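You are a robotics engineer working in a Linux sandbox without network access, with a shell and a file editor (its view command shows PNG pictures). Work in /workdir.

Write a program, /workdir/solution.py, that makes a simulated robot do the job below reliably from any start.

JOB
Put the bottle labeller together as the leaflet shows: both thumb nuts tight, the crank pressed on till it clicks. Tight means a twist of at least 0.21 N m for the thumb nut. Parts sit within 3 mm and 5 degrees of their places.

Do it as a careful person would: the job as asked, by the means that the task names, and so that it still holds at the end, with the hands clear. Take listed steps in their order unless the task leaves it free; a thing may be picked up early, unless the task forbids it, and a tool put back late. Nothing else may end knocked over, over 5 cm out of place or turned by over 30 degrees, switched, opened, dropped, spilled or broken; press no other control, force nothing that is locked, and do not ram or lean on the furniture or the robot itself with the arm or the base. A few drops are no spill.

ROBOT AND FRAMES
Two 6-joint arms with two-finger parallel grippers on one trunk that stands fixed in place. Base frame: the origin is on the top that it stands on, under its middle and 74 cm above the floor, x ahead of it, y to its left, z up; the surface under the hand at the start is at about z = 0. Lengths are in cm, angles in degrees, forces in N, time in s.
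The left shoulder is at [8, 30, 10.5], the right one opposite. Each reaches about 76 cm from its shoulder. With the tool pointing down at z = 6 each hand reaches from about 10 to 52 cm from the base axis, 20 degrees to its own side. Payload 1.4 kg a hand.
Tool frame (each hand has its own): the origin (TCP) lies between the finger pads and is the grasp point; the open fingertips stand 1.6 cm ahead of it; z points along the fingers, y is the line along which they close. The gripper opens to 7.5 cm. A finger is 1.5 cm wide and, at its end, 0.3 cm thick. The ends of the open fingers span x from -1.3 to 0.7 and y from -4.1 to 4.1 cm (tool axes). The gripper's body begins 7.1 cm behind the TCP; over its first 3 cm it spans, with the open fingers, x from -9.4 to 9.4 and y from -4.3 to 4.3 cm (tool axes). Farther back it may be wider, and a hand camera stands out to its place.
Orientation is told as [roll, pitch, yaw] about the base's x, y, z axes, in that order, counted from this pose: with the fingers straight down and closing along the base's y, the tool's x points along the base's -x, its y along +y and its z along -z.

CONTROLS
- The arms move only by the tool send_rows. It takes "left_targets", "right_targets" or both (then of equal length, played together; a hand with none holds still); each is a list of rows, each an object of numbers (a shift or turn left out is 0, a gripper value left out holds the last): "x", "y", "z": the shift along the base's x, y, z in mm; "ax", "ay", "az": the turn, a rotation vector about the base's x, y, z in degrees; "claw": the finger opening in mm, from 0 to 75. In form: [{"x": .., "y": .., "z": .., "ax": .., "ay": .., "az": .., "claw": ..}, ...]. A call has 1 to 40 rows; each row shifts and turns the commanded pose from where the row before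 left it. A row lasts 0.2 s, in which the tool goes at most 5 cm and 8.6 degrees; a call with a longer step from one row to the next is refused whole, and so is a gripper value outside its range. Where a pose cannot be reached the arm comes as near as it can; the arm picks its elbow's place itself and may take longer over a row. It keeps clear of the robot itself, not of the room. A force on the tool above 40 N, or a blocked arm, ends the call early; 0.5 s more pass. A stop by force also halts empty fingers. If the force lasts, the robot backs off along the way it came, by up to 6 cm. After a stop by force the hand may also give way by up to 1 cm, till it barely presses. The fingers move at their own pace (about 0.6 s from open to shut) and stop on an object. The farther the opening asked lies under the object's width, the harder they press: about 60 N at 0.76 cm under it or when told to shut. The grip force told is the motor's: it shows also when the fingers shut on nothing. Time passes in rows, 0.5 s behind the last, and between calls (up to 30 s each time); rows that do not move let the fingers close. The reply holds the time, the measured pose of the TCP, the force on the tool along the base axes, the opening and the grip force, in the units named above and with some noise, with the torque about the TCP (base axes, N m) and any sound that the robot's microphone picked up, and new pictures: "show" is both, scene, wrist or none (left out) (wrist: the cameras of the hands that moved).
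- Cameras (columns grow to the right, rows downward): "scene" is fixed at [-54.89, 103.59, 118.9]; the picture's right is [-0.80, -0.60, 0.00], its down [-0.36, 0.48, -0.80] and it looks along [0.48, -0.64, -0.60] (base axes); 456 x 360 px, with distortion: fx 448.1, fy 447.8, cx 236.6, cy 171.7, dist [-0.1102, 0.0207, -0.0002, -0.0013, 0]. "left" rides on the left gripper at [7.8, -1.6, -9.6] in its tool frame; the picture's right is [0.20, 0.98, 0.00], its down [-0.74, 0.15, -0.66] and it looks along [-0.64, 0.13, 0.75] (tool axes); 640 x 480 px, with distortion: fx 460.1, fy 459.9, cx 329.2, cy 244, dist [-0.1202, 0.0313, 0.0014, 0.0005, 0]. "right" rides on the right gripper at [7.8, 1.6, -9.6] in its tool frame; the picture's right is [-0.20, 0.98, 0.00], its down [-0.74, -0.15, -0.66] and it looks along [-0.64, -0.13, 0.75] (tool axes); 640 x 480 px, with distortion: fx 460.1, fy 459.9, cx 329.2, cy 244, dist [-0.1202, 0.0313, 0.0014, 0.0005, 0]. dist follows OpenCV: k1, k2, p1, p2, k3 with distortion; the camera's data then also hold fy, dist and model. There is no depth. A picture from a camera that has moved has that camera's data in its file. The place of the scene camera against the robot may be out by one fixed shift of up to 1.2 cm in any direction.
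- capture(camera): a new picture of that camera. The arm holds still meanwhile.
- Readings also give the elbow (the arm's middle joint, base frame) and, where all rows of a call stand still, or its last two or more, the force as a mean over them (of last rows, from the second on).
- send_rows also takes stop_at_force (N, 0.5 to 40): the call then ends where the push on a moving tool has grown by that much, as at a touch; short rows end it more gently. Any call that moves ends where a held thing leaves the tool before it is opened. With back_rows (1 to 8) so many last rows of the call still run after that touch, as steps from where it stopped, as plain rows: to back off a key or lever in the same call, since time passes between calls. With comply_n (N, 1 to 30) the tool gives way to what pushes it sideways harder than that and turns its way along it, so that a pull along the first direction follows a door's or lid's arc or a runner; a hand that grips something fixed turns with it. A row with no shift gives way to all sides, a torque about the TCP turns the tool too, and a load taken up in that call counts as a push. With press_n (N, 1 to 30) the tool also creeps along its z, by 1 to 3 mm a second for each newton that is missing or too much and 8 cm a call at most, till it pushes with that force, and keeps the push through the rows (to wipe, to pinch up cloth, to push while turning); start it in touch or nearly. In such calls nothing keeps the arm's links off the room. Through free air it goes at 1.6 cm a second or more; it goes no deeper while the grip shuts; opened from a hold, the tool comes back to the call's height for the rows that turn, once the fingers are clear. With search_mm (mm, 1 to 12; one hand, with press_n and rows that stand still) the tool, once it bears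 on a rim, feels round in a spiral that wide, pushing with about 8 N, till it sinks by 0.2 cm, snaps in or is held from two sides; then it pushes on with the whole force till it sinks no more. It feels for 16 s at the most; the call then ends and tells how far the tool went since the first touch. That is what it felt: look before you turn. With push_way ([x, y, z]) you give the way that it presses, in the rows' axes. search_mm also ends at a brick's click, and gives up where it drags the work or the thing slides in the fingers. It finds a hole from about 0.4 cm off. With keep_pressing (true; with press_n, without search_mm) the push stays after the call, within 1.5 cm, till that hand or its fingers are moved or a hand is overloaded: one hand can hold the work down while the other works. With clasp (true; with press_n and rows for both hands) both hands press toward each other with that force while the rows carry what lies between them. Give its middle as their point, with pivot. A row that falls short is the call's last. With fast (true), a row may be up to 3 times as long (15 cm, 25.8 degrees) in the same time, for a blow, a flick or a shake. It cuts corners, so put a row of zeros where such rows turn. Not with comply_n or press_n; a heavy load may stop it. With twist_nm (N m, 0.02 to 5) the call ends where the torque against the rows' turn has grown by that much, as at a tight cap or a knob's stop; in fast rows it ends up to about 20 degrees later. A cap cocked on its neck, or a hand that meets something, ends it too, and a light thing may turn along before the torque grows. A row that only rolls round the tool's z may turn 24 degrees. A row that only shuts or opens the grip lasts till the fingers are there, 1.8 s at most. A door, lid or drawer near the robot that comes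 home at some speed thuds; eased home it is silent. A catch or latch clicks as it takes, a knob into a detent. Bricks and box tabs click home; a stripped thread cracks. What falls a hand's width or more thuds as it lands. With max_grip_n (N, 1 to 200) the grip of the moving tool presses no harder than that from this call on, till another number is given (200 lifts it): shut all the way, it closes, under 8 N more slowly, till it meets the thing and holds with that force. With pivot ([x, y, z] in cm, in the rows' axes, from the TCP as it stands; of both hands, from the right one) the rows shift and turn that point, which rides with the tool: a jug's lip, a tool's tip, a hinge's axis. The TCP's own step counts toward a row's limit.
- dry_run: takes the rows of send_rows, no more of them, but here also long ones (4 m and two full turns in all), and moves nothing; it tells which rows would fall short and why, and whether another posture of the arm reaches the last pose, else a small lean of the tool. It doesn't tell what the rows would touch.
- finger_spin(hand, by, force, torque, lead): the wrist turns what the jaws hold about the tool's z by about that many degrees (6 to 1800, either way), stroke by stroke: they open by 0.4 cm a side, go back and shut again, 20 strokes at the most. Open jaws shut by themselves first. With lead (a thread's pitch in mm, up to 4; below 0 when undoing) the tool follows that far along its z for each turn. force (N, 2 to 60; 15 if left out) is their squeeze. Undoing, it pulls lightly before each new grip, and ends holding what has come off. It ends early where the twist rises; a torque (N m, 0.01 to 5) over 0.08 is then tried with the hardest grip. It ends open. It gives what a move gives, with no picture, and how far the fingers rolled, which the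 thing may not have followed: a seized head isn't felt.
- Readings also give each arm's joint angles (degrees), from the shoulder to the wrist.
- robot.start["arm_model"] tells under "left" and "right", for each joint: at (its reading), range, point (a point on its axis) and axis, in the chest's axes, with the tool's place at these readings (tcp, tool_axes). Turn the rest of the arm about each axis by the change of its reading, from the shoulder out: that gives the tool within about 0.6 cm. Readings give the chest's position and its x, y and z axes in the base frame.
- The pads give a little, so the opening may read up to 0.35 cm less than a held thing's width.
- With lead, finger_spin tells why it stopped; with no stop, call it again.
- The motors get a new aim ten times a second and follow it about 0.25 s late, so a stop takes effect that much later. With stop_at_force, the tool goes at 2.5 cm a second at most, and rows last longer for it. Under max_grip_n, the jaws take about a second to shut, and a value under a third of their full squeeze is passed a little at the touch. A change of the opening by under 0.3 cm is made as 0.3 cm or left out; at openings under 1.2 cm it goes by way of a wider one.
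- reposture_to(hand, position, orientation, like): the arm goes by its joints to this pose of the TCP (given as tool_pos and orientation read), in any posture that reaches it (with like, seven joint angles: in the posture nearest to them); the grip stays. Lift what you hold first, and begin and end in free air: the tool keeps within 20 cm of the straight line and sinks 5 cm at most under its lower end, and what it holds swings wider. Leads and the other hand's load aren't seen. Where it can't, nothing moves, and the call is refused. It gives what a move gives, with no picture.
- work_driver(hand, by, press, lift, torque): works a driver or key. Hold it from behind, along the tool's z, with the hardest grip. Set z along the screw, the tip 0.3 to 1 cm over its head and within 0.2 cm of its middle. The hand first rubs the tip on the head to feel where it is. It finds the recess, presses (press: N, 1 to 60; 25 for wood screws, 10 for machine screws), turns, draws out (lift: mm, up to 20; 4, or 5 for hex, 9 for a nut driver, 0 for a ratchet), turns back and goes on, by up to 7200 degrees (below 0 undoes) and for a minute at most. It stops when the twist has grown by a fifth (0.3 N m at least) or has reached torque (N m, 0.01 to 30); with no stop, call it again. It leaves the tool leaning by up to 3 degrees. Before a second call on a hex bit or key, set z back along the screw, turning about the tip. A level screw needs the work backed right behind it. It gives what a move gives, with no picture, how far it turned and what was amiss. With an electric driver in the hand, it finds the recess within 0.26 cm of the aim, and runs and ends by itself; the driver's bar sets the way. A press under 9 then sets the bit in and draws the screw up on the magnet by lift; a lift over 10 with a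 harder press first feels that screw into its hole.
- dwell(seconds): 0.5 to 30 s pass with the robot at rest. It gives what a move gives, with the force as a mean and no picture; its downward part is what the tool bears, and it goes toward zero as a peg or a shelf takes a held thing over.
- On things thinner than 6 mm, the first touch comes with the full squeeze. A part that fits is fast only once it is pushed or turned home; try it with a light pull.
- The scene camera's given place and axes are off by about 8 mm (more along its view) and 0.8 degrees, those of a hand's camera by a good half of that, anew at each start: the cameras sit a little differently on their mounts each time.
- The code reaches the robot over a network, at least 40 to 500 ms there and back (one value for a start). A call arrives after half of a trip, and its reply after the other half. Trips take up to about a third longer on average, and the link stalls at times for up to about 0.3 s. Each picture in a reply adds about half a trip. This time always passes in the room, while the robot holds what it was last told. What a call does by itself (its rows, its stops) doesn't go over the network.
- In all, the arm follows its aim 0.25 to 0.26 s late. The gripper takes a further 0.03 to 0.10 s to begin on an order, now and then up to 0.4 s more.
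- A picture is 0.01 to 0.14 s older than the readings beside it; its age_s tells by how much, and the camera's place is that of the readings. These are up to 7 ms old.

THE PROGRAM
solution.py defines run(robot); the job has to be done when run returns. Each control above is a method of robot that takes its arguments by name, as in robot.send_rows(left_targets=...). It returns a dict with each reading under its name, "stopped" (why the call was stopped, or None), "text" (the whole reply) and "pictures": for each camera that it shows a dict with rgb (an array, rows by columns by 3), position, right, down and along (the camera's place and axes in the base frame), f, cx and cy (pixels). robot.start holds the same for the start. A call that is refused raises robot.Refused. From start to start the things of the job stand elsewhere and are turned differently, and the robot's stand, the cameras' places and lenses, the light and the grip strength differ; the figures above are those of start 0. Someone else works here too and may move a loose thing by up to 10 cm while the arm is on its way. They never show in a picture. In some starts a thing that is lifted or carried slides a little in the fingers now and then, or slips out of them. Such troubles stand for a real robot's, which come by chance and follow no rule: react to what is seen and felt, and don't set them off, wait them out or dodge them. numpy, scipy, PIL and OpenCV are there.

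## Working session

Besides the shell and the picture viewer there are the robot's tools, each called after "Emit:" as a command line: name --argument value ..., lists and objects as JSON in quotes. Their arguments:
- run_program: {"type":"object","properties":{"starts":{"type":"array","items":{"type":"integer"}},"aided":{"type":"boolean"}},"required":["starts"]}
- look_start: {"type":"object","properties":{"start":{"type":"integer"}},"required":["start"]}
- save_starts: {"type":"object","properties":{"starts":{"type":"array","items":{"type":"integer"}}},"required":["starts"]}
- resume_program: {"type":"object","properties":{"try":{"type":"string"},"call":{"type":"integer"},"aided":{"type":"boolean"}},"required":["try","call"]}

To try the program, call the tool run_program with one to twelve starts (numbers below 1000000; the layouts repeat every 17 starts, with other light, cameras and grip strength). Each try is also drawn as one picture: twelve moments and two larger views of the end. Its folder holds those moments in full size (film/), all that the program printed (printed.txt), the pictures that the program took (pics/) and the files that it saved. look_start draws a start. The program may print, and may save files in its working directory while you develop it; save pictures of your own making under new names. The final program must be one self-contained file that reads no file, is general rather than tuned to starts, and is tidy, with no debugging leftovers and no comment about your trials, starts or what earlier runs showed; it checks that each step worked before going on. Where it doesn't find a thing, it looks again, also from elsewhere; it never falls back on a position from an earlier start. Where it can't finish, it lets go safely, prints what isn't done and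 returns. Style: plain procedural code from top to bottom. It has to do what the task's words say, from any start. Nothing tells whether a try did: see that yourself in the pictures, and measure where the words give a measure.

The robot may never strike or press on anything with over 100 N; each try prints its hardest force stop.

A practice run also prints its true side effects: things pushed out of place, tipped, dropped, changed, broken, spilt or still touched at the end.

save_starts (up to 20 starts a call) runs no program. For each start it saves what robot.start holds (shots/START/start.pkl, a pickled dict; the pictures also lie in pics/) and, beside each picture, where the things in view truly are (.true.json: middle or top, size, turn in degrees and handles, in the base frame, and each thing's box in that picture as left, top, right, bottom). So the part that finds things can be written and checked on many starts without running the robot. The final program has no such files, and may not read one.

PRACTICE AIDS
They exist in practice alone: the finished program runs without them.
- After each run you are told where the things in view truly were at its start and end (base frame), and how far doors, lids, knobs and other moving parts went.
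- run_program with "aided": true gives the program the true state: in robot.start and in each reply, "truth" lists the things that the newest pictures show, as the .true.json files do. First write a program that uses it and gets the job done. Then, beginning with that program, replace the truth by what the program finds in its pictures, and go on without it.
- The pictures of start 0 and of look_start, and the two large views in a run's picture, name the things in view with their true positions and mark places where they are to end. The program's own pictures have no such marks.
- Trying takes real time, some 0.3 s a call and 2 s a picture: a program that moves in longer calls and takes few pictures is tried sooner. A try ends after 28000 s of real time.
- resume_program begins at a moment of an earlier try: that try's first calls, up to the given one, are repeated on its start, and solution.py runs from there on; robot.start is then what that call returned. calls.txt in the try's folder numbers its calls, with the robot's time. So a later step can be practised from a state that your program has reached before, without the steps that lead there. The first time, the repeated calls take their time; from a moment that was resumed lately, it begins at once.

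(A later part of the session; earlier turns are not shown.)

```bash
cd /workdir && cat src/60_finding.py
```

```text
# ---------------------------------------------------------------- finding things

def open_view(view):
    """The part of the picture that the hand leaves free."""
    if 'open' not in view:
        mask, camera = view['inside'].astype(np.uint8), dict(view, T=ARM[view['hand']]['mount'])
        for piece in [(np.array(p) + (0, view['width'] / 2, 0)) * (1, s, 1) for p in FINGER_PIECES for s in (-1, 1)]:
            cv2.fillConvexPoly(mask, cv2.convexHull(project(camera, piece).astype(np.int32)), 0)
        mask[HEIGHT - 70:] = 0
        view['open'] = cv2.erode(mask, np.ones((9, 9), np.uint8))
    return view['open']


def edge_maps(view, tolerance):
    """For each of eight directions, how clear an edge of that direction lies within the tolerance."""
    key = ('edges', tolerance)
    if key not in view:
        image = cv2.GaussianBlur(shades(view), (0, 0), 1.0)
        gx, gy = (cv2.Sobel(image, cv2.CV_32F, *order) / 8 for order in ((1, 0), (0, 1)))
        a, b = (gx * gx - gy * gy).sum(2), 2 * (gx * gy).sum(2)
        power = np.hypot(a, b) + 1e-9
        clear = power / (power + 0.015 ** 2) * open_view(view)
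        disc = cv2.getStructuringElement(cv2.MORPH_ELLIPSE, (2 * tolerance + 1,) * 2)
        maps = []
        for angle in np.arange(8) * np.pi / 4:
            along = np.maximum((a * np.cos(angle) + b * np.sin(angle)) / power, 0) ** 2
            maps.append(halved(cv2.dilate(cv2.blur((255 * clear * along).astype(np.uint8), (3, 3)), disc)))
        view[key] = np.array(maps)
    return view[key]


def rate_places(name, R, places, views, tolerance):
    """How well the views show a thing's edges, if it is turned by R and has its middle at each of the places."""
    total, count, middle = np.zeros(len(places)), np.zeros(len(places)), places.mean(0)
    for view in views:
        P, tangents = own_edges(view, name, frame(R, middle - R @ middle_of(shape_of(name))))
        few = np.linspace(0, len(P) - 1, min(len(P), 9 * tolerance + 10)).astype(int)
        n = normals(view, P[few], tangents[few])[1]
        direction = np.rint(np.arctan2(n[:, 1], n[:, 0]) * 8 / np.pi).astype(int) % 8
        u, free = project(view, P[few] + (places - middle)[:, None]) / 2, halved(open_view(view))
        at = np.ravel_multi_index((u[..., 1].astype(int), u[..., 0].astype(int)), free.shape, 'clip')
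        fair = colour_map(view, name) & view.get('unknown', 1)
        found = edge_maps(view, tolerance).take(at + direction * free.size) * fair.take(at)
        total += found.mean(1) / 255
        count += free.take(at).mean(1)
    return total / (count + 0.3)


def balance_white(views):
    """Takes the brightest quarter of one camera's pictures for white."""
    samples = [shades(view)[open_view(view) > 0][::20].copy() for view in views]
    bright = np.vstack([s[s[:, 0] > np.percentile(s[:, 0], 75)] for s in samples])
    ARM[views[0]['hand']]['white'] = np.median(bright, 0)


def colour_map(view, name, within=7):
    """Marks the pixels that lie near a patch of the thing's colour."""
    colour = shape_of(name).get('colour')
    if (colour, within) not in view:
        near = np.ones((HEIGHT, WIDTH), np.uint8)
        if colour:
            image = shades(view) - ARM[view['hand']]['white']
            tint, (tolerance, darkest, lightest) = np.array(colour[:2]), colour[2:]
            share = np.clip(image[..., 1:] @ tint / (tint @ tint), 0.55, 1.25)
            near = (norm(image[..., 1:] - share[..., None] * tint, axis=2) < tolerance) & \
                   (image[..., 0] > darkest) & (image[..., 0] < lightest)
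            near = cv2.erode(near.astype(np.uint8), np.ones((3, 3), np.uint8))
        view[colour, within] = halved(cv2.dilate(near, np.ones((2 * within + 1,) * 2, np.uint8)))
    return view[colour, within]


def mark_known(views, name):
    """Marks, in each view, the pixels where no other known thing accounts for an edge."""
    for view in views:
        mask = np.ones((HEIGHT, WIDTH), np.uint8)
        for other, T in THINGS.items():
            for u in outline(view, other, T)[1] if other != name else ():
                cv2.circle(mask, (int(u[0]), int(u[1])), 4, 0, -1)
        if 'leaflet' in THINGS:
            sheet = apply(THINGS['leaflet'], np.insert(grid(0, 32.4, -21, 21, 1.2), 2, 0, axis=1))
            ahead = sheet[(sheet - view['T'][:3, 3]) @ view['T'][:3, 2] > 3]
            if len(ahead):
                cv2.fillConvexPoly(mask, cv2.convexHull(project(view, ahead).astype(np.int32)), 0)
        view['unknown'] = halved(mask)


def grid(x0, x1, y0, y1, step=0.5):
    return np.mgrid[x0:x1 + 0.01:step, y0:y1 + 0.01:step].reshape(2, -1).T


def best_poses(name, options, tolerance, count):
    """The best rated poses, apart from one another, among options of a turn, places for the middle and views."""
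    rated = []
    for R, places, views in options:
        rates = rate_places(name, R, places, views, tolerance)
        for _ in range(2):
            i = rates.argmax()
            rated.append((rates[i], R, places[i]))
            rates[norm(places - places[i], axis=1) < 2] = 0
    chosen = []
    for _, R, place in sorted(rated, key=lambda entry: -entry[0]):
        if len(chosen) < count and sum(norm(place - other) < 2 for _, other in chosen) < 3:
            chosen.append((R, place))
    return [frame(R, place - R @ middle_of(shape_of(name))) for R, place in chosen]


def ground(xy):
    """The height of the table, a board or the deck's plate at these places."""
    height = np.zeros(xy.shape[:-1])
    for name in LANDMARKS:
        if name in THINGS:
            plate, T = SHAPES[name]['box'][0], THINGS[name]
            on = (np.abs((xy - T[:2, 3]) @ T[:2, :2]) < (plate[1], plate[3])).all(-1)
            height[on] = plate[5]
    return height


def upright(up):
    """The least turn that makes this direction point upward."""
    up = unit(np.array(up, float))
    axis = np.cross(up, UP)
    return turn(np.arccos(np.clip(up[2], -1, 1)) * (unit(axis) if norm(axis) > 1e-6 else np.array([1.0, 0, 0])))


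def resting_options(name, ups, spots, views):
    """Each way in which a part may lie, with the places of its middle when it rests at each of the spots."""
    shape, options, xy = shape_of(name), [], spots[:, :2]
    rim, blocks = corners(shape) - middle_of(shape), np.unique(spots // (10, 10, 4), axis=0, return_inverse=True)[1]
    blocks = [blocks.ravel() == i for i in np.unique(blocks)]
    blocks = [(among, views_of(spots[among].mean(0) + 2 * UP, views, 5, 3)) for among in blocks]
    for up in ups:
        sweep = np.ptp(rim, axis=0).max() / 2 * (np.hypot(up[0], up[1]) if is_round(shape) else 1)
        for yaw in np.linspace(0, 2 * np.pi, max(1, int(9 * sweep)), endpoint=False):
            R = about(2, yaw) @ upright(up)
            points = rim @ R.T
            points = points[np.argsort(points[:, 2])[:len(points) // 2]]
            places = np.c_[xy, (ground(xy[:, None] + 0.9 * points[:, :2]) - points[:, 2]).max(1) + spots[:, 2]]
            options += [(R, places[among], near) for among, near in blocks]
    return options


def is_round(shape):
    return 'box' not in shape


def agreement(name, T, views):
    """The share of a part's outline that lies beside its colour; less if its clear edges are those of other things."""
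    coloured, clear, new = [], 1.0, 0.0
    for view in views:
        _, u, n = outline(view, name, T)
        if len(u):
            found = match(view, u, n, 3)[1]
            coloured += list(pixel(colour_map(view, name), u))
            clear, new = clear + found.sum(), new + found @ pixel(view['unknown'], u)
    return np.mean(coloured) * min(1, new / clear / 0.45) if coloured else 0.0


def views_of(point, views, count=5, size=1):
    """Those of the views that show the surroundings of a point best."""
    around = point + size * np.vstack([np.eye(3), -np.eye(3)])
    merits = [pixel(open_view(view), project(view, around)).mean() / norm(point - view['T'][:3, 3])
              * ((point - view['T'][:3, 3]) @ view['T'][:3, 2] > 5) for view in views]
    return [views[i] for i in np.argsort(merits)[::-1][:count] if merits[i] > 0.008]


def refine(name, T, views, spread=(1, 1, 0.5, 0.3, 0.3, 0.3), slack=2.5):
    """Fits a part to the views that show it. Returns its pose and how well it fits; less inside other things."""
    views = views_of(apply(T, middle_of(shape_of(name))), views)
    T, share, count, _ = fit(name, T, views, (12, 8, 5, 3, 2, 2), spread, slack)
    middle = apply(T, middle_of(shape_of(name)))
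    gap = gap_to_things(middle, [name, 'holders', 'deck'], table=False)
    gap = min(gap, middle[2] - (ground(middle[None, :2])[0] or -0.5))
    share *= np.clip(1 + gap / 0.35, 0.2, 1) * count / (count + 15) * min(1, 0.45 * len(views))
    return T, share * agreement(name, T, views)


def refine_about(name, T, views):
    """Fits a part from the pose T and, as long as it fits poorly, from poses round about."""
    best = refine(name, T, views)
    for _ in range(60):
        if best[1] < CLEAR:
            base = best[0] if best[1] > FOUND else T
            start = nudged(base, RANDOM.normal(0, [0.5, 0.5, 0.15, 0.1, 0.1, 0.2]) * RANDOM.uniform(0.2, 1.4),
                           apply(base, middle_of(shape_of(name))))
            best = max(best, refine(name, start, views), key=lambda found: found[1])
    return best


def likely_spots(name, views, xy, lifts):
    """The spots (x, y, lift over the ground) that are free and have edges and the part's colour near them."""
    spots = np.c_[np.tile(xy, (len(lifts), 1)), np.repeat(lifts, len(xy))]
    places = spots + (ground(spots[:, :2]) + 1.2)[:, None] * UP
    likely, shown = np.zeros(len(spots)), np.zeros(len(spots))
    for view in views:
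        if 'busy' not in view:
            view['busy'] = cv2.dilate((edge_maps(view, 5).max(0) > 130).astype(np.uint8), np.ones((23, 23), np.uint8))
        u = project(view, places)
        free = pixel(open_view(view), u) * ((places - view['T'][:3, 3]) @ view['T'][:3, 2] > 5)
        likely += free * pixel(colour_map(view, name, 30) & view['busy'], u)
        shown += free
    free, borne = gap_to_things(places, [name, 'holders', *LANDMARKS]) > 0.3, gap_to_things(places, [name]) < 2.5
    return spots[(likely > 0.55 * shown) & free & borne]


def search(name, views, xy):
    """The pose of a part over the places xy that fits the views best, and how well it fits.

    A part that has fallen may also be on its pin, or on top of other things.
    """
    mark_known(views, name)
    ups, fallen = shape_of(name)['ups'], name in STATE['last seen']
    best = refine(name, THINGS['right board'] @ HELD_ON_BOARD[name], views) if name in HELD_ON_BOARD else (None, 0.0)
    if best[1] > SEEN and not fallen:
        return best
    starts = [shift(z=z) @ seat(name) for z in (0, 0.7, entry_of(name) - 0.3) if fallen]
    for ways, lifts in [(ups[:2], [0]), (ups[2:], [0])] + [(ups, np.arange(1, 9, 0.8))] * fallen:
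        starts += best_poses(name, resting_options(name, ways, likely_spots(name, views, xy, lifts), views), 5, 9)
        best, starts = max([best] + [refine(name, T, views) for T in starts], key=lambda found: found[1]), []
        if best[1] > CLEAR:
            break
    return refine_about(name, best[0], views) if best[1] > 0.25 else best


# ---------------------------------------------------------------- calibration

LANDMARKS = {'deck': (26, 44, -30, -4), 'right board': (24, 44, -56, -36), 'left board': (22, 44, 2, 26)}


def sight(name, view, starts, reaches):
    """Fits a landmark in one view. A good fit is kept as a sighting, for the calibration."""
    fits = [fit(name, T, [view], reaches, [2, 2, 2, 0.06, 0.06, 0.06], slack=0.01) for T in starts]
    T, share, count, information = max(fits, key=lambda found: found[1] * found[2] / (found[2] + 40))
    if share < 0.5 or count < 70:
        return None
    pivot = apply(T, middle_of(shape_of(name)))
    spread = inv(information + 1e-3 * np.eye(6))
    eye = view['T'][:3, 3]
    lever = np.eye(6)
    lever[:3, 3:] = np.cross(np.eye(3), pivot - eye).T
    spread = 4 * spread + lever @ np.diag(np.repeat([0.06, 0.003], 3) ** 2) @ lever.T
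    STATE['sightings'] = [s for s in STATE['sightings'] if s['view'] is not view or s['name'] != name]
    STATE['sightings'].append(dict(name=name, view=view, seen=inv(view['T']) @ T, weight=np.linalg.cholesky(inv(spread)).T))
    return T


def calibrate(views):
    """Finds the offsets of the arms, and the places of the landmarks on the table, that fit all sightings."""
    names = sorted({s['name'] for s in STATE['sightings']})
    spread = np.tile(np.repeat([0.03, 0.03, 0.5, 0.02, 0.08, 0.005], 3), 2)

    def misfit(x):
        ARM['left']['fix'], ARM['right']['fix'] = x[:18], x[18:36]
        for name, (px, py, yaw) in zip(names, x[36:].reshape(-1, 3)):
            THINGS[name] = frame(about(2, yaw), (px, py, 0))
        misses = [x[:36] / spread]
        for hand in ARM:
            own = [s for s in STATE['sightings'] if s['view']['hand'] == hand]
            q = np.array([s['view']['q'] for s in own] + [PARKED[hand]])
            tools = true_pose(hand, q)
            misses.append((tools - forward(hand, q)[0])[:, :3, 3].mean(0) / 0.3)
            for s, camera in zip(own, tools @ ARM[hand]['mount']):
                miss = s['weight'] @ change(THINGS[s['name']], camera @ s['seen'], centre(s['name']))
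                misses.append(miss / (1 + miss @ miss / 25) ** 0.35)
        return np.concatenate(misses)

    places = [(*THINGS[name][:2, 3], yaw_of(THINGS[name])) for name in names]
    first = np.r_[ARM['left']['fix'], ARM['right']['fix'], np.ravel(places)]
    misfit(least_squares(misfit, first, x_scale=np.r_[spread, [1, 1, 0.03] * len(names)], max_nfev=8).x)
    for view in views:
        place_view(view)


def find_landmark(name, views):
    """Looks for a landmark in the views of one hand, till three of them agree on it."""
    x0, x1, y0, y1 = LANDMARKS[name]
    expected = centre(name) if name in THINGS else np.array([(x0 + x1) / 2, (y0 + y1) / 2, 0])
    points = np.c_[grid(-12, 12, -12, 12, 3), np.zeros(81)] + expected * (1, 1, 0)
    found = []
    for view in sorted(views, key=lambda v: -pixel(open_view(v), project(v, points)).mean())[:6]:
        height = middle_of(shape_of(name))[2]
        places = np.array([(x, y, height + z) for x, y in grid(x0, x1, y0, y1, 0.8) for z in (-1.2, 0, 1.2)])
        options = [(about(2, yaw), places, [view]) for yaw in np.radians(np.arange(-28, 29, 4))]
        T = sight(name, view, best_poses(name, options, 7, 5), (20, 14, 9, 6, 4, 3, 2))
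        if T is not None:
            found.append(T)
            if sum(norm(T[:3, 3] - other[:3, 3]) < 4 for other in found) >= 3:
                break
    if found:
        typical = min(found, key=lambda T: sum(norm(T[:3, 3] - other[:3, 3]) for other in found))
        THINGS.setdefault(name, typical)
    return bool(found)
```

```bash
cd /workdir && cat src/70_looking.py
```

```text
# ---------------------------------------------------------------- looking around

SIDES = {'left': (13, 54, -9, 33), 'right': (13, 54, -64, -9)}


def viewpoints(hand, points, distances, tries=4000):
    """Free postures in which the hand's camera looks down at one of the points."""
    R = about(2, RANDOM.uniform(-np.pi, np.pi, tries)) @ about(0, RANDOM.uniform(-0.9, 0.9, tries)) \
        @ about(1, RANDOM.uniform(-0.6, 1.0, tries)) @ DOWN
    seen = apply(ARM[hand]['mount'], unit(np.array([0, -0.2, 1])) * RANDOM.uniform(*distances, (tries, 1)))
    T = frame(R, RANDOM.choice(points, tries) - (R @ seen[..., None])[..., 0])
    q, margin = solve(hand, T)
    across = T[:, 1, 3] > 10 if hand == 'right' else T[:, 1, 3] < -18
    high = T[:, 2, 3] > 0.3 * distances[0]
    q = q[(margin > 4) & ((T @ ARM[hand]['mount'])[:, 2, 2] < -0.55) & high & ~across][:500]
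    return q[clearance(hand, q, 7.5) > 1.8] if len(q) else q


def inspect(hand, points, count, distances, name=None):
    """Takes pictures of the points, or of the named thing that they belong to, from several sides."""
    make_room(hand)
    q = viewpoints(hand, points, distances)[:120 if name else None]
    if not len(q):
        raise Trouble('the %s hand finds no place to look from' % hand)
    cameras = [dict(ARM[hand]['view'], T=T) for T in true_pose(hand, q) @ ARM[hand]['mount']]
    rays = np.array([camera['T'][:3, 3] - points for camera in cameras])
    worth = np.array([pixel(open_view(ARM[hand]['view']), project(camera, points)) for camera in cameras])
    worth = worth * np.minimum(distances[0] / norm(rays, axis=2), 1) * (unit(rays)[..., 2] > 0.45)
    if name:
        worth *= [~behind_things(camera, points, name) for camera in cameras]
    rays, chosen, here = unit(rays), [], ARM[hand]['aim']
    for _ in range(count):
        i = np.argmax(worth.mean(1) * (1 - 0.08 * np.abs(q - here).max(1)))
        worth *= np.where(worth[i] > 0, np.clip(0.7 * norm(rays - rays[i], axis=2), 0.05, 0.6), 1)
        chosen.append(q[i])
    views = []
    while chosen:
        travel(hand, chosen.pop(np.abs(np.array(chosen) - ARM[hand]['aim']).max(1).argmin()), 7.5)
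        views.append(look(hand))
    return views


def scan(hand, xy, count):
    return inspect(hand, np.c_[xy, np.full(len(xy), 2.0)], count, (26, 35))


def set_up_camera(hand, views):
    starts = ARM[hand]['told'] @ frame(t=0.8 * (np.array(list(np.ndindex(5, 5, 5))) - 2))
    fits = [fit_mount(views[i % len(views)], start) for i, start in enumerate(starts)]
    best = max(fits, key=lambda found: found[1])[0]
    ARM[hand]['mount'] = max((fit_mount(view, best) for view in views), key=lambda found: found[1])[0]
    for view in views + [ARM[hand]['view']]:
        view.pop('open', None)
        place_view(view)
    balance_white(views)


def find_leaflet(views):
    lean, places = about(1, -np.radians(54.5)), grid(54, 67, -24, 8, 0.8)
    near = views_of(np.array([54, -8, 5.0]), views, 6, 14)
    options = [(about(2, yaw) @ lean, np.c_[places, np.full(len(places), 13.1)], near)
               for yaw in np.radians(np.arange(-16, 17, 2))]
    starts = best_poses('leaflet', options, 7, 4)
    for _ in range(2):
        fits = [fit('leaflet', T, views, (14, 9, 6, 4, 3), [1, 1, 0.1, 0.005, 0.02, 0.05], 3) for T in starts]
        T, share, count, _ = max(fits, key=lambda found: found[1])
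        starts = [T @ shift(y=y) for y in np.arange(-6, 7, 1.2)]
    if share > 0.55 and count > 200:
        THINGS['leaflet'] = shift(-0.6) @ T


def side_of(name):
    """The hand on whose side a part is, or belongs as long as it has not been found."""
    if name in THINGS:
        return 'left' if centre(name)[1] > -4 else 'right'
    return 'left' if 'reel' in name or 'nut' in name else 'right'


def survey():
    """Calibrates both arms and finds the deck, the boards, the leaflet and the parts."""
    views = {}
    for hand in ARM:
        travel(hand, PARKED[hand], 7.5)
        ARM[hand]['view'] = look(hand)
    for hand, count in (('right', 14), ('left', 11)):
        x0, x1, y0, y1 = SIDES[hand]
        views[hand] = scan(hand, grid(x0, x1, y0 - 8 * (hand == 'left'), y1 + 8 * (hand == 'right'), 2), count)
        set_up_camera(hand, views[hand])
    for name, hand in (('deck', 'right'), ('right board', 'right'), ('left board', 'left'), ('deck', 'left')):
        if not find_landmark(name, views[hand]):
            views[hand] += scan(hand, grid(*LANDMARKS[name], 2), 6)
            if not find_landmark(name, views[hand][-6:]):
                raise Trouble('the %s was not found' % name)
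        calibrate(views['left'] + views['right'])
    for reaches in ((14, 9, 6, 4, 3, 2), (5, 3, 2, 2)):
        for view in views['left'] + views['right']:
            for name in LANDMARKS:
                sight(name, view, [THINGS[name]], reaches)
        calibrate(views['left'] + views['right'])
    STATE['sightings'].clear()
    THINGS['holders'] = THINGS['right board']
    find_leaflet(views['left'] + views['right'])
    STATE['unseen height'] = 0
    for name in sorted(SEATS, key=lambda part: ('guide' in part, 'crank' in part)):
        hand = side_of(name)
        T, score = search(name, views[hand], grid(*SIDES[hand]))
        if score > shape_of(name).get('least', FOUND):
            THINGS[name] = T
        if score < SURE:
            STATE['doubtful'].append(name)
        note('found', name, score=score, at=centre(name) if name in THINGS else None)
    STATE['wall'] = min([-58.5] + [apply(T, corners(shape_of(name)))[:, 1].min() for name, T in THINGS.items()
                                   if centre(name)[0] > 30]) - 1.5


def levelled(name, T):
    """The pose set exactly flat, if the part nearly is so and the ground under it is level."""
    shape = shape_of(name)
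    under = ground(apply(T, corners(shape))[:, :2])
    up = min((np.array(way) for way in ((0, 0, 1), (0, 0, -1))), key=lambda way: norm(T[:3, :3] @ way - UP))
    if np.ptp(under) > 0 or norm(T[:3, :3] @ up - UP) > 0.12 * 3 / np.ptp(corners(shape), axis=0).max() + 0.05:
        return T
    return nudged(T, np.r_[0, 0, 0, turn_of(upright(T[:3, :3] @ up))], apply(T, middle_of(shape)))


def turned_to_bore(name, T, views):
    """The spool's pose, turned about its axis so that its square bore fits the views."""
    turns, clear = frame(about(2, np.radians(np.arange(-45, 45, 3)))), np.zeros(30)
    for view in views if name == 'winding spool' else ():
        own = fit(name, T, [view], (4, 2), [0.1] * 3 + [0.002] * 3, 0.01)[0]
        for i, pose in enumerate(own @ turns):
            P, u, n = outline(view, name, pose)
            inner = norm(apply(inv(pose), P)[:, :2], axis=1) < 1
            if inner.any():
                off, weight = match(view, u[inner], n[inner], 4)
                clear[i] += weight @ np.exp(-0.5 * (off / 1.2) ** 2)
    note('bore', name, clear=clear) if clear.any() else None
    return T @ turns[(clear + np.roll(clear, 1) + np.roll(clear, -1)).argmax()] if clear.any() else T


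def move_landmark(name, T):
    """Puts a landmark at T, together with what it carries."""
    plate, before = SHAPES[name]['box'][0], THINGS[name]
    for other in THINGS:
        x, y, _ = apply(inv(before), centre(other))
        if other == name or other not in LANDMARKS and abs(x) < plate[1] and abs(y) < plate[3]:
            THINGS[other] = T @ inv(before) @ THINGS[other]


def follow(name, views):
    """Updates the place of a landmark. Returns False if the views show that it is no longer there."""
    T, share, count, _ = fit(name, THINGS[name], views, (14, 9, 6, 4, 3, 2), [0.3, 0.3, 0.1, 1e-4, 1e-4, 0.015])
    note('follow', name, share=share, count=count, moved=change(THINGS[name], T, centre(name))) if count > 150 else None
    if count > 150 and share > 0.4 and (name == 'deck' or norm(T[:3, 3] - THINGS[name][:3, 3]) > 0.5):
        move_landmark(name, T)
    return count < 150 or share > 0.4


def find_again(name):
    """Looks for a landmark that has been moved."""
    x, y, z = centre(name)
    views = scan('left' if y > 0 else 'right', grid(x - 16, x + 16, y - 18, y + 18, 3), 7)
    xy, views = grid(x - 12, x + 12, y - 12, y + 12, 0.7), views_of(centre(name), views, 5, 10)
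    options = [(about(2, yaw) @ THINGS[name][:3, :3], np.c_[xy, np.full(len(xy), z)], views)
               for yaw in np.radians(np.arange(-45, 46, 3))]
    fits = [fit(name, T, views, (14, 9, 6, 4, 3, 2), [1, 1, 0.05, 1e-4, 1e-4, 0.05])
            for T in [THINGS[name]] + best_poses(name, options, 7, 5)]
    T, share, _, _ = max(fits, key=lambda found: found[1])
    note('again', name, share=share, moved=change(THINGS[name], T, centre(name)))
    if share < 0.35:
        raise Trouble('the %s was not found again' % name)
    move_landmark(name, T)


def update_parts(views, xy):
    """Finds anew those of the parts over the places xy that the views do not show where they were."""
    for name in SEATS:
        if name in THINGS and norm(xy - centre(name)[:2], axis=1).min() < 1 and not is_on_pin(name, THINGS[name]):
            mark_known(views, name)
            if refine(name, THINGS[name], views)[1] < FOUND:
                T, score = search(name, views, xy[norm(xy - centre(name)[:2], axis=1) < 12])
                note('update', name, score=score, at=None if T is None else T[:3, 3])
                if score > SURE:
                    THINGS[name] = T


def look_for(name, hand):
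    """Searches round where a part was last seen, and then all over the table."""
    areas = [(side, grid(6, *SIDES[side][1:]), 11) for side in sorted(SIDES, key=lambda side: side != hand)]
    if name in STATE['last seen']:
        x, y, _ = STATE['last seen'][name]
        areas.insert(0, (hand, grid(max(x - 13, 6), min(x + 13, 58), max(y - 13, -68), min(y + 13, 38)), 7))
    T, score = None, 0.0
    for side, xy, count in areas:
        if score < SURE:
            views = scan(side, xy[::13], count)
            update_parts(views, xy)
            T, score = max((T, score), search(name, views, xy), key=lambda found: found[1])
            note('search', name, score=score, at=None if T is None else T[:3, 3])
    if score < shape_of(name).get('least', FOUND):
        raise Trouble('the %s was not found' % name)
    THINGS[name] = T


def deck_in(view):
    """The deck's pose as it shows in one view, which tells little about depth; the share and number of edges found."""
    return fit('deck', THINGS['deck'], [view], (14, 9, 6, 4, 3, 2), [0.3, 0.3, 0.04, 0.004, 0.004, 0.004], 0.01,
               view['T'][:3, :3])[:3]


def aligned(view):
    """The view with its camera put right by the deck, if enough of that shows."""
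    T, share, count = deck_in(view)
    mend = THINGS['deck'] @ inv(T) if share > 0.35 and count > 80 else np.eye(4)
    return dict(view, T=mend @ view['T'], tool=mend @ view['tool'])


def refine_on_pin(name, T, views):
    """Fits a part, which is near the pose T, as one that can only slide along its pin and move within its play."""
    R, middle = (inv(seat(name)) @ T)[:3, :3], middle_of(shape_of(name)) * UP
    R, views = upright(R[:, 2] * np.sign(R[2, 2])) @ R, [aligned(view) for view in views]
    starts = [seat(name) @ play @ frame(R, middle - R @ middle + height * UP)
              for height in (0, 0.4, 0.8, max(1.2, off_seat(name, T)[1])) for play in PLAY.get(name, [np.eye(4)])]
    return max((refine(name, start, views, (0.03, 0.03, 0.1, 0.005, 0.005, 0.1), 1.5) for start in starts),
               key=lambda found: found[1])


def locate(name, hand):
    """Looks closely at a part, and searches for it if it is not where it was."""
    for _ in range(3):
        if name not in THINGS:
            look_for(name, hand)
            hand = side_of(name)
        views = inspect(hand, apply(THINGS[name], corners(shape_of(name))), 3, (16, 24), name)
        moved = [landmark for landmark in LANDMARKS if not follow(landmark, views)]
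        for landmark in moved:
            find_again(landmark)
        mark_known(views, name)
        T, score = refine_about(name, THINGS[name], views)
        T = levelled(name, T)
        if off_seat(name, THINGS[name])[0] < 1.5:
            pinned, pinned_score = refine_on_pin(name, THINGS[name], views)
            note('pinned', name, free=score, score=pinned_score, off=np.array(off_seat(name, T)))
            if pinned_score > 0.75 * score:
                T, score = pinned, pinned_score
        note('locate', name, score=score, moved=change(THINGS[name], T, centre(name)), view=views[0], items=[(name, T)])
        if score > SEEN:
            THINGS[name] = turned_to_bore(name, T, views)
            return
        if not moved:
            STATE['last seen'][name] = centre(name)
            del THINGS[name]
    raise Trouble('the %s could not be seen clearly' % name)
```

```bash
cd /workdir && cat src/80_planning.py
```

```text
# ---------------------------------------------------------------- grasps
# A grip is a frame of the tool in the part's frame: the fingers close across a point of the part,
# leaning about their closing line. A part's symmetries give further grasps with the same grip.

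PADS = (((0, 0, 0.8), 0), ((0.2, 0, 1.2), 1.2))
TIPS = (((0.45, 0, 1.38), 2.5), ((-0.25, 0, 1.25), 2.5))
BRIM = (((0.1, 0, 1.8), 2.5),)


def grips(point, width, tilts, yaws=(0,), rolls=(0,), pads=PADS, cost=0.0):
    found = []
    for pad, extra in pads:
        for roll, yaw, tilt in np.radians([(roll, yaw, tilt) for roll in rolls for yaw in yaws for tilt in tilts]):
            pose = frame(about(0, roll) @ about(2, yaw) @ about(1, tilt) @ DOWN, point) @ shift(*-np.array(pad))
            found.append(dict(pose=pose, width=width, open=min(7.5, width + (1.2 if extra else 1.8)),
                              cost=cost + extra + 1.2 * abs(tilt)))
    return found


def symmetries(count, height=None):
    """Turns about a part's axis, also with the part upside down if a height is given."""
    turns = frame(about(2, np.arange(count) * 2 * np.pi / count))
    return turns if height is None else np.vstack([turns, turns @ frame(about(1, np.pi), (0, 0, height))])


def roller(width):
    """Grips for a roller: near its end, and, to fetch it out of a corner, in its middle or by both ends."""
    return grips((0, 0, 4.0), width, STEEP) + grips((0, 0, 2.5), width, (90, -75, 75), pads=PADS + TIPS[:1], cost=1.0) \
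        + grips((0, 0, 2.5), 5.0, (0,), rolls=(90,), pads=PADS + TIPS[:1], cost=2.0)


def settling(*pairs):
    """Ways to set a part down: how far it leans when it is let go, and when it has settled."""
    return [leaning(*pair) for pair in pairs]


SLIGHT, STEEP = (0, -12, 12, -24, 24, -36, 36), (0, -15, 15, -30, 30, -42, 42, -52, 52, -62, 62, -75, 75, -90, 90)
OVER = (180, -160, 160, -145, 145, -138, 138)
FLAT, ROLLING = settling((0, 0)), settling((0, 0), (90, 90))
HANDLING = {
    'reel plate': dict(grips=grips((0, 0, 1.55), 3.7, SLIGHT), same=symmetries(24), force=40, rests=FLAT),
    'label reel': dict(grips=grips((0, 0, 3.4), 5.8, STEEP) + grips((0, 2.3, 2.25), 4.5, (0,), rolls=(-90,), cost=3.0),
                       same=symmetries(24, 4.5), force=20, rests=ROLLING),
    'reel cover': dict(grips=grips((0, 0, 1.95), 2.58, SLIGHT), same=symmetries(24), force=40, rests=FLAT),
    'thumb nut': dict(grips=grips((0, 0, 1.05), 2.96, (-6,) + STEEP) + grips((0, 0, 0.96), 2.96, OVER, pads=TIPS)
                      + grips((0, 0.7, 0.7), 1.4, (0,), rolls=(-90,), cost=2.0), same=symmetries(24), force=40,
                      rests=settling((0, 0), (22, 0), (90, 90), (97, 90), (180, 180))),
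    'guide roller': dict(grips=roller(2.2), same=symmetries(24, 5), force=50, rests=ROLLING),
    'press roller': dict(grips=roller(3.2), same=symmetries(24, 5), force=50, rests=ROLLING),
    'bridge bar': dict(grips=grips((0, 0, 0.5), 2.6, SLIGHT, (90,))
                       + [grip for y in (1.5, 3, 4.5) for grip in grips((0, y, 0.5), 2.6, (0, -20, 20), (90,), cost=5 + y)]
                       + [grip for y in (0, -3, 3) for grip in grips((0.7, y, 0.4), 0.8, (90, 70, 110), rolls=(90,), cost=3.0)],
                       same=symmetries(2, 0.8), force=60, twist=0.03, rests=settling((0, 0), (63, 0))),
    'peel plate': dict(grips=grips((0, 0, 4.6), 0.5, SLIGHT) + grips((0, 0, 4.6), 4.0, STEEP, (90,), cost=1.0)
                       + grips((0, 0.1, 4.6), 4.0, STEEP, (90, -90), pads=TIPS)
                       + grips((0, 0.1, 2.8), 4.0, STEEP[-4:], (90, -90), pads=TIPS, cost=1.0)
                       + [grip for x in (0, 1.2) for grip in grips((x, 0.1, 2.8), 5.6, (0, -15, 15), rolls=(-90,), pads=TIPS, cost=3.0)],
                       same=symmetries(2, 5.6), force=50, twist=0.04, hop=0.11, rests=[[(0, 1, 0)] * 2] + FLAT),
    'winding spool': dict(grips=grips((0, 0, 5.25), 5.2, STEEP[:11], range(0, 90, 15))
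                          + grips((0, 0, 2.7), 3.5, (90,), range(0, 90, 15), cost=2.0),
                          same=symmetries(4, 5.4), force=60, twist=0.2, rests=ROLLING),
    'crank': dict(grips=grips((0, 0, 1.3), 2.4, SLIGHT, (0, 180)) + grips((4, 0, 3.3), 1.52, STEEP, (90, -90))
                  + grips((0, 0, 0.95), 1.9, STEEP[:9], (0, 180), (90, -90), PADS + BRIM),
                  same=symmetries(1), force=60, rests=[[up] * 2 for up in SHAPES['crank']['ups'][:3]]),
}
RELAY_COST, PINCH_COST = 5.0, 6.0


def handling(name):
    return HANDLING[name.rstrip(' 12')]


def way_out(tool):
    """The steepest way that lies in the plane of the fingers."""
    closing = tool[..., :3, 1]
    return unit(UP - closing * closing[..., 2:])


def canonical(name, T):
    """The same pose, with a round part turned about its axis so that its y axis lies level."""
    if len(handling(name)['same']) < 24 or T[2, 2] ** 2 > 0.9999:
        return T
    return T @ frame(about(2, np.arctan2(T[2, 1], T[2, 0])))


def view_cost(name, eyes):
    """How badly the place where a part enters shows from these eyes: too flat, too steep or behind something."""
    mouth = apply(seat(name), entry_of(name) * UP)
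    rays = unit(eyes - mouth)
    slope = np.degrees(np.arcsin(rays[:, 2]))
    gaps = gap_to_things(mouth + np.arange(2, 9)[:, None, None] * rays, [name]).min(0)
    return np.maximum(35 - slope, 0) / 12 + np.maximum(slope - 62, 0) / 12 + np.clip(1.2 - gaps, 0, 1.5)


def rate_grasps(name, T, seated=False, least=0.03, **instead):
    """For each hand and grip, the cost of the best grasp of a part that lies at T, and the tool's pose for it.

    The hand keeps the least gap to all things; under zero it may brush them, at a price.
    """
    how, known, rated = dict(handling(name), **instead), THINGS.get(name), []
    heights = (0, 1.5, entry_of(name) + HOVER if seated else 3.5)
    swivels = seated and name == 'crank'
    THINGS[name], same = T, symmetries(24) if swivels else how['same']
    tools = canonical(name, T) @ same @ np.reshape([grip['pose'] for grip in how['grips']], (-1, 1, 4, 4))
    sizes = [(grip['open'], grip['width']) for grip in how['grips']]
    for hand in ARM:
        poses = frame(t=np.array(heights)[:, None, None, None] * way_out(tools)) @ tools
        q, margin = solve(hand, poses)
        across = tools[..., 1, 3] > 8 if hand == 'right' else tools[..., 1, 3] < -16
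        fair = (margin.min(0) > 3) & (tools[..., 2, 2] < -0.3) & (np.abs(tools[..., 2, 1]) < 0.55) & ~across
        costs = np.where(fair, 6 / np.maximum(margin.min(0), 3) + 2 * np.abs(tools[..., 2, 1]), np.inf)
        costs += 0.5 * swivels * np.abs(yaw_of(same))
        if seated:
            costs[fair] += view_cost(name, (poses[-1] @ ARM[hand]['mount'])[fair][:, :3, 3])
        for shunned in STATE['shunned']:
            alike = (tools[..., :3, :3] * shunned[:3, :3]).sum((-1, -2)) > 2.85
            costs += 2.0 * (alike & (norm((tools - shunned)[..., :2, 3], axis=-1) < 4))
        for level in q:
            for size in set(sizes):
                among = np.isfinite(costs) & np.array([other == size for other in sizes])[:, None]
                if among.any():
                    gaps = np.minimum(clearance(hand, level[among], size[0], [name] * swivels),
                                      clearance(hand, level[among], size[1], [name]))
                    price = 0.4 / (np.clip(gaps, 0, 0.8) + 0.1) - 0.44 + 60 * np.maximum(0.03 - gaps, 0)
                    costs[among] += np.where(gaps > least, price, np.inf)
        rated += [dict(hand=hand, grip=grip, cost=row.min(), tool=choices[row.argmin()])
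                  for grip, row, choices in zip(how['grips'], costs, tools)]
    THINGS[name] = known
    if known is None:
        del THINGS[name]
    return rated


def costs_of(grasps):
    return np.array([grasp['cost'] for grasp in grasps])


def pinched(Q, margin):
    """Of points in the tool's frame, those that the pads, grown by the margin, would meet first from either side."""
    back = np.interp(-Q[:, 2], [-1.6, 1.3, 3.1], [-0.3, -3.0, -4.7])
    Q = Q[(Q[:, 2] < 1.6 + margin) & (Q[:, 0] < 0.68 + margin) & (Q[:, 0] > back - margin)]
    return [Q[side * Q[:, 1] > (side * Q[:, 1]).max() - 0.05] for side in (-1, 1)] if len(Q) else None


def pinches(name, T):
    """Grips that just hold a part as it lies at T, by any two opposite spots, to fetch it out from where it is."""
    shape, T, found = shape_of(name), canonical(name, T), []
    skin = np.vstack([edges(shape, UP)[:, :3]] + [circle(x, y, r, z, 0.25)[:, :3] for x, y, r, z0, z1
                                                 in shape.get('cyl', []) for z in np.arange(z0, z1, 0.3)])
    longest = T[:2, np.argmax(np.ptp(skin, axis=0) * norm(T[:2, :3], axis=0))]
    for _ in range(6000):
        yaw, tilt = np.arctan2(*longest[::-1]) + RANDOM.integers(12) * np.pi / 6, RANDOM.uniform(-1, 1)
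        point = apply(T, RANDOM.uniform(skin.min(0), skin.max(0)))
        pose = inv(T) @ frame(about(2, yaw) @ about(1, tilt) @ DOWN, point) @ shift(-0.1, 0, -1.4)
        Q = apply(inv(pose), skin)
        sides, wider = pinched(Q, -0.12), pinched(Q, 0.3)
        if sides:
            low, high = sides[0][:, 1].min(), sides[1][:, 1].max()
            askew = norm((sides[0][:, None] - sides[1])[..., ::2], axis=2).min() / (high - low + 0.01)
            if 0.4 < high - low < 6.2 and askew < 0.3 and np.ptp(np.vstack(wider)[:, 1]) < high - low + 0.15:
                lever = norm((apply(T @ pose, np.vstack(sides).mean(0)) - apply(T, middle_of(shape)))[:2])
                width = round(5 * (high - low)) / 5
                found.append(dict(pose=pose @ shift(y=(low + high) / 2), width=width, open=width + 1.2,
                                  cost=abs(tilt) + 3 * askew + 0.7 * lever + max(np.vstack(sides)[:, 2].mean(), 0)))
    return found


def free_spots(name, count=2):
    """Level, free places on the table between the arms, where a part can be set down."""
    xy, shape = grid(16, 30, -30, 6, 1), shape_of(name)
    reach = norm(corners(shape)[:, :2] - middle_of(shape)[:2], axis=1).max() + 0.8
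    level = np.ptp(ground(xy[:, None] + reach * circle(0, 0, 1, 0, 0.4)[:, :2]), axis=1) == 0
    room = gap_to_things(np.c_[xy, np.full(len(xy), 6.0)], skip=[name]) + np.minimum(
        gap_to_things(np.c_[xy, np.full(len(xy), 2.0)], skip=[name], table=False) - reach, 4)
    merit, spots = np.where(level, room - 0.25 * norm(xy - (20, -8), axis=1), -99), []
    for _ in range(count):
        best = xy[merit.argmax()]
        merit[norm(xy - best, axis=1) < 7] = -99
        spots.append(np.r_[best, ground(best[None])])
    return spots


def resting_at(name, R, spot):
    rim = corners(shape_of(name)) @ R.T
    return frame(R, spot - np.r_[(R @ middle_of(shape_of(name)))[:2], rim[:, 2].min()])


def nut_stroke(name):
    """The right tool's poses on a seated nut along the longest turn that the arm can make, and where to come in."""
    grip = handling(name)['grips'][0]
    tools = seat(name) @ frame(about(2, -np.radians(np.arange(0, 720, 6)))) @ grip['pose']
    q, margin = solve('right', frame(t=np.outer((0, 1.2, 4), UP))[:, None] @ tools)
    gaps = clearance('right', q[0], grip['open'], [name, 'deck', 'reel cover', 'bridge bar'])
    run = max(np.split(np.arange(120), np.flatnonzero((margin[:2].min(0) < 3.5) | (gaps < 0.3))), key=len)[1:]
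    if len(run) < 12:
        raise Trouble('the right hand has no room to turn the %s' % name)
    return tools[run], np.argmax(np.minimum(margin[2, run[:-8]], 9) - 0.02 * np.arange(len(run) - 8))


def relays(name, rests):
    """For each way to set the part down on the table, the grasps that leave it and those that take it again."""
    found = []
    for spot in free_spots(name):
        for ups in rests:
            turns = 1 if is_round(shape_of(name)) and abs(ups[0][2]) == 1 else 12
            for R in about(2, np.arange(turns) * np.pi / 6):
                rated = [rate_grasps(name, resting_at(name, R @ upright(up), spot)) for up in dict.fromkeys(ups)]
                found.append((rated[0], rated[-1]))
    return found


def plan(name):
    """The next move of a part: the grasp where it lies, the grasp where it goes, and whether that is its seat.

    A part that lies awkwardly is only pinched, and there is no telling yet where it goes.
    """
    rim = apply(THINGS[name], corners(shape_of(name)))
    lift = shift(z=np.clip(np.min(ground(rim[:, :2])) - rim[:, 2].min(), 0, 0.5))
    here = rate_grasps(name, lift @ THINGS[name], least=-0.15)
    there = rate_grasps(name, seat(name), seated=True)
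    if 'nut' in name:
        stroke, way_in = nut_stroke(name)
        for grasp in there:
            square = grasp['grip'] is handling(name)['grips'][0] and grasp['hand'] == 'right'
            grasp.update(cost=0 if square else np.inf, tool=stroke[way_in])
    own = np.array([grasp['grip']['cost'] for grasp in here])
    to_go, targets, stops, rests = own + costs_of(there), np.array(there), [], handling(name)['rests']
    for enough, ways in ((RELAY_COST + 2, rests[:1]), (2 * RELAY_COST + 4, rests[1:])):
        if (costs_of(here) + to_go).min() > enough:
            stops += relays(name, ways)
            for leave, take in stops * 4:
                by_stop = own + costs_of(leave) + RELAY_COST + (costs_of(take) + to_go).min()
                targets, to_go = np.where(by_stop < to_go, leave, targets), np.minimum(by_stop, to_go)
    best = np.argmin(costs_of(here) + to_go)
    source, target = dict(here[best], cost=here[best]['cost'] if to_go[best] < np.inf else np.inf), targets[best]
    if source['cost'] > PINCH_COST:
        choice = pinches(name, THINGS[name])
        for grasp in rate_grasps(name, lift @ THINGS[name], least=-0.15, grips=choice, same=symmetries(1)):
            if grasp['cost'] + grasp['grip']['cost'] + PINCH_COST < source['cost']:
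                source, target = dict(grasp, cost=grasp['cost'] + grasp['grip']['cost'] + PINCH_COST), None
    if np.isinf(source['cost']):
        raise Trouble('no grasp was found for the %s' % name)
    return dict(source, tool=inv(lift) @ source['tool']), target, target is there[best]
```

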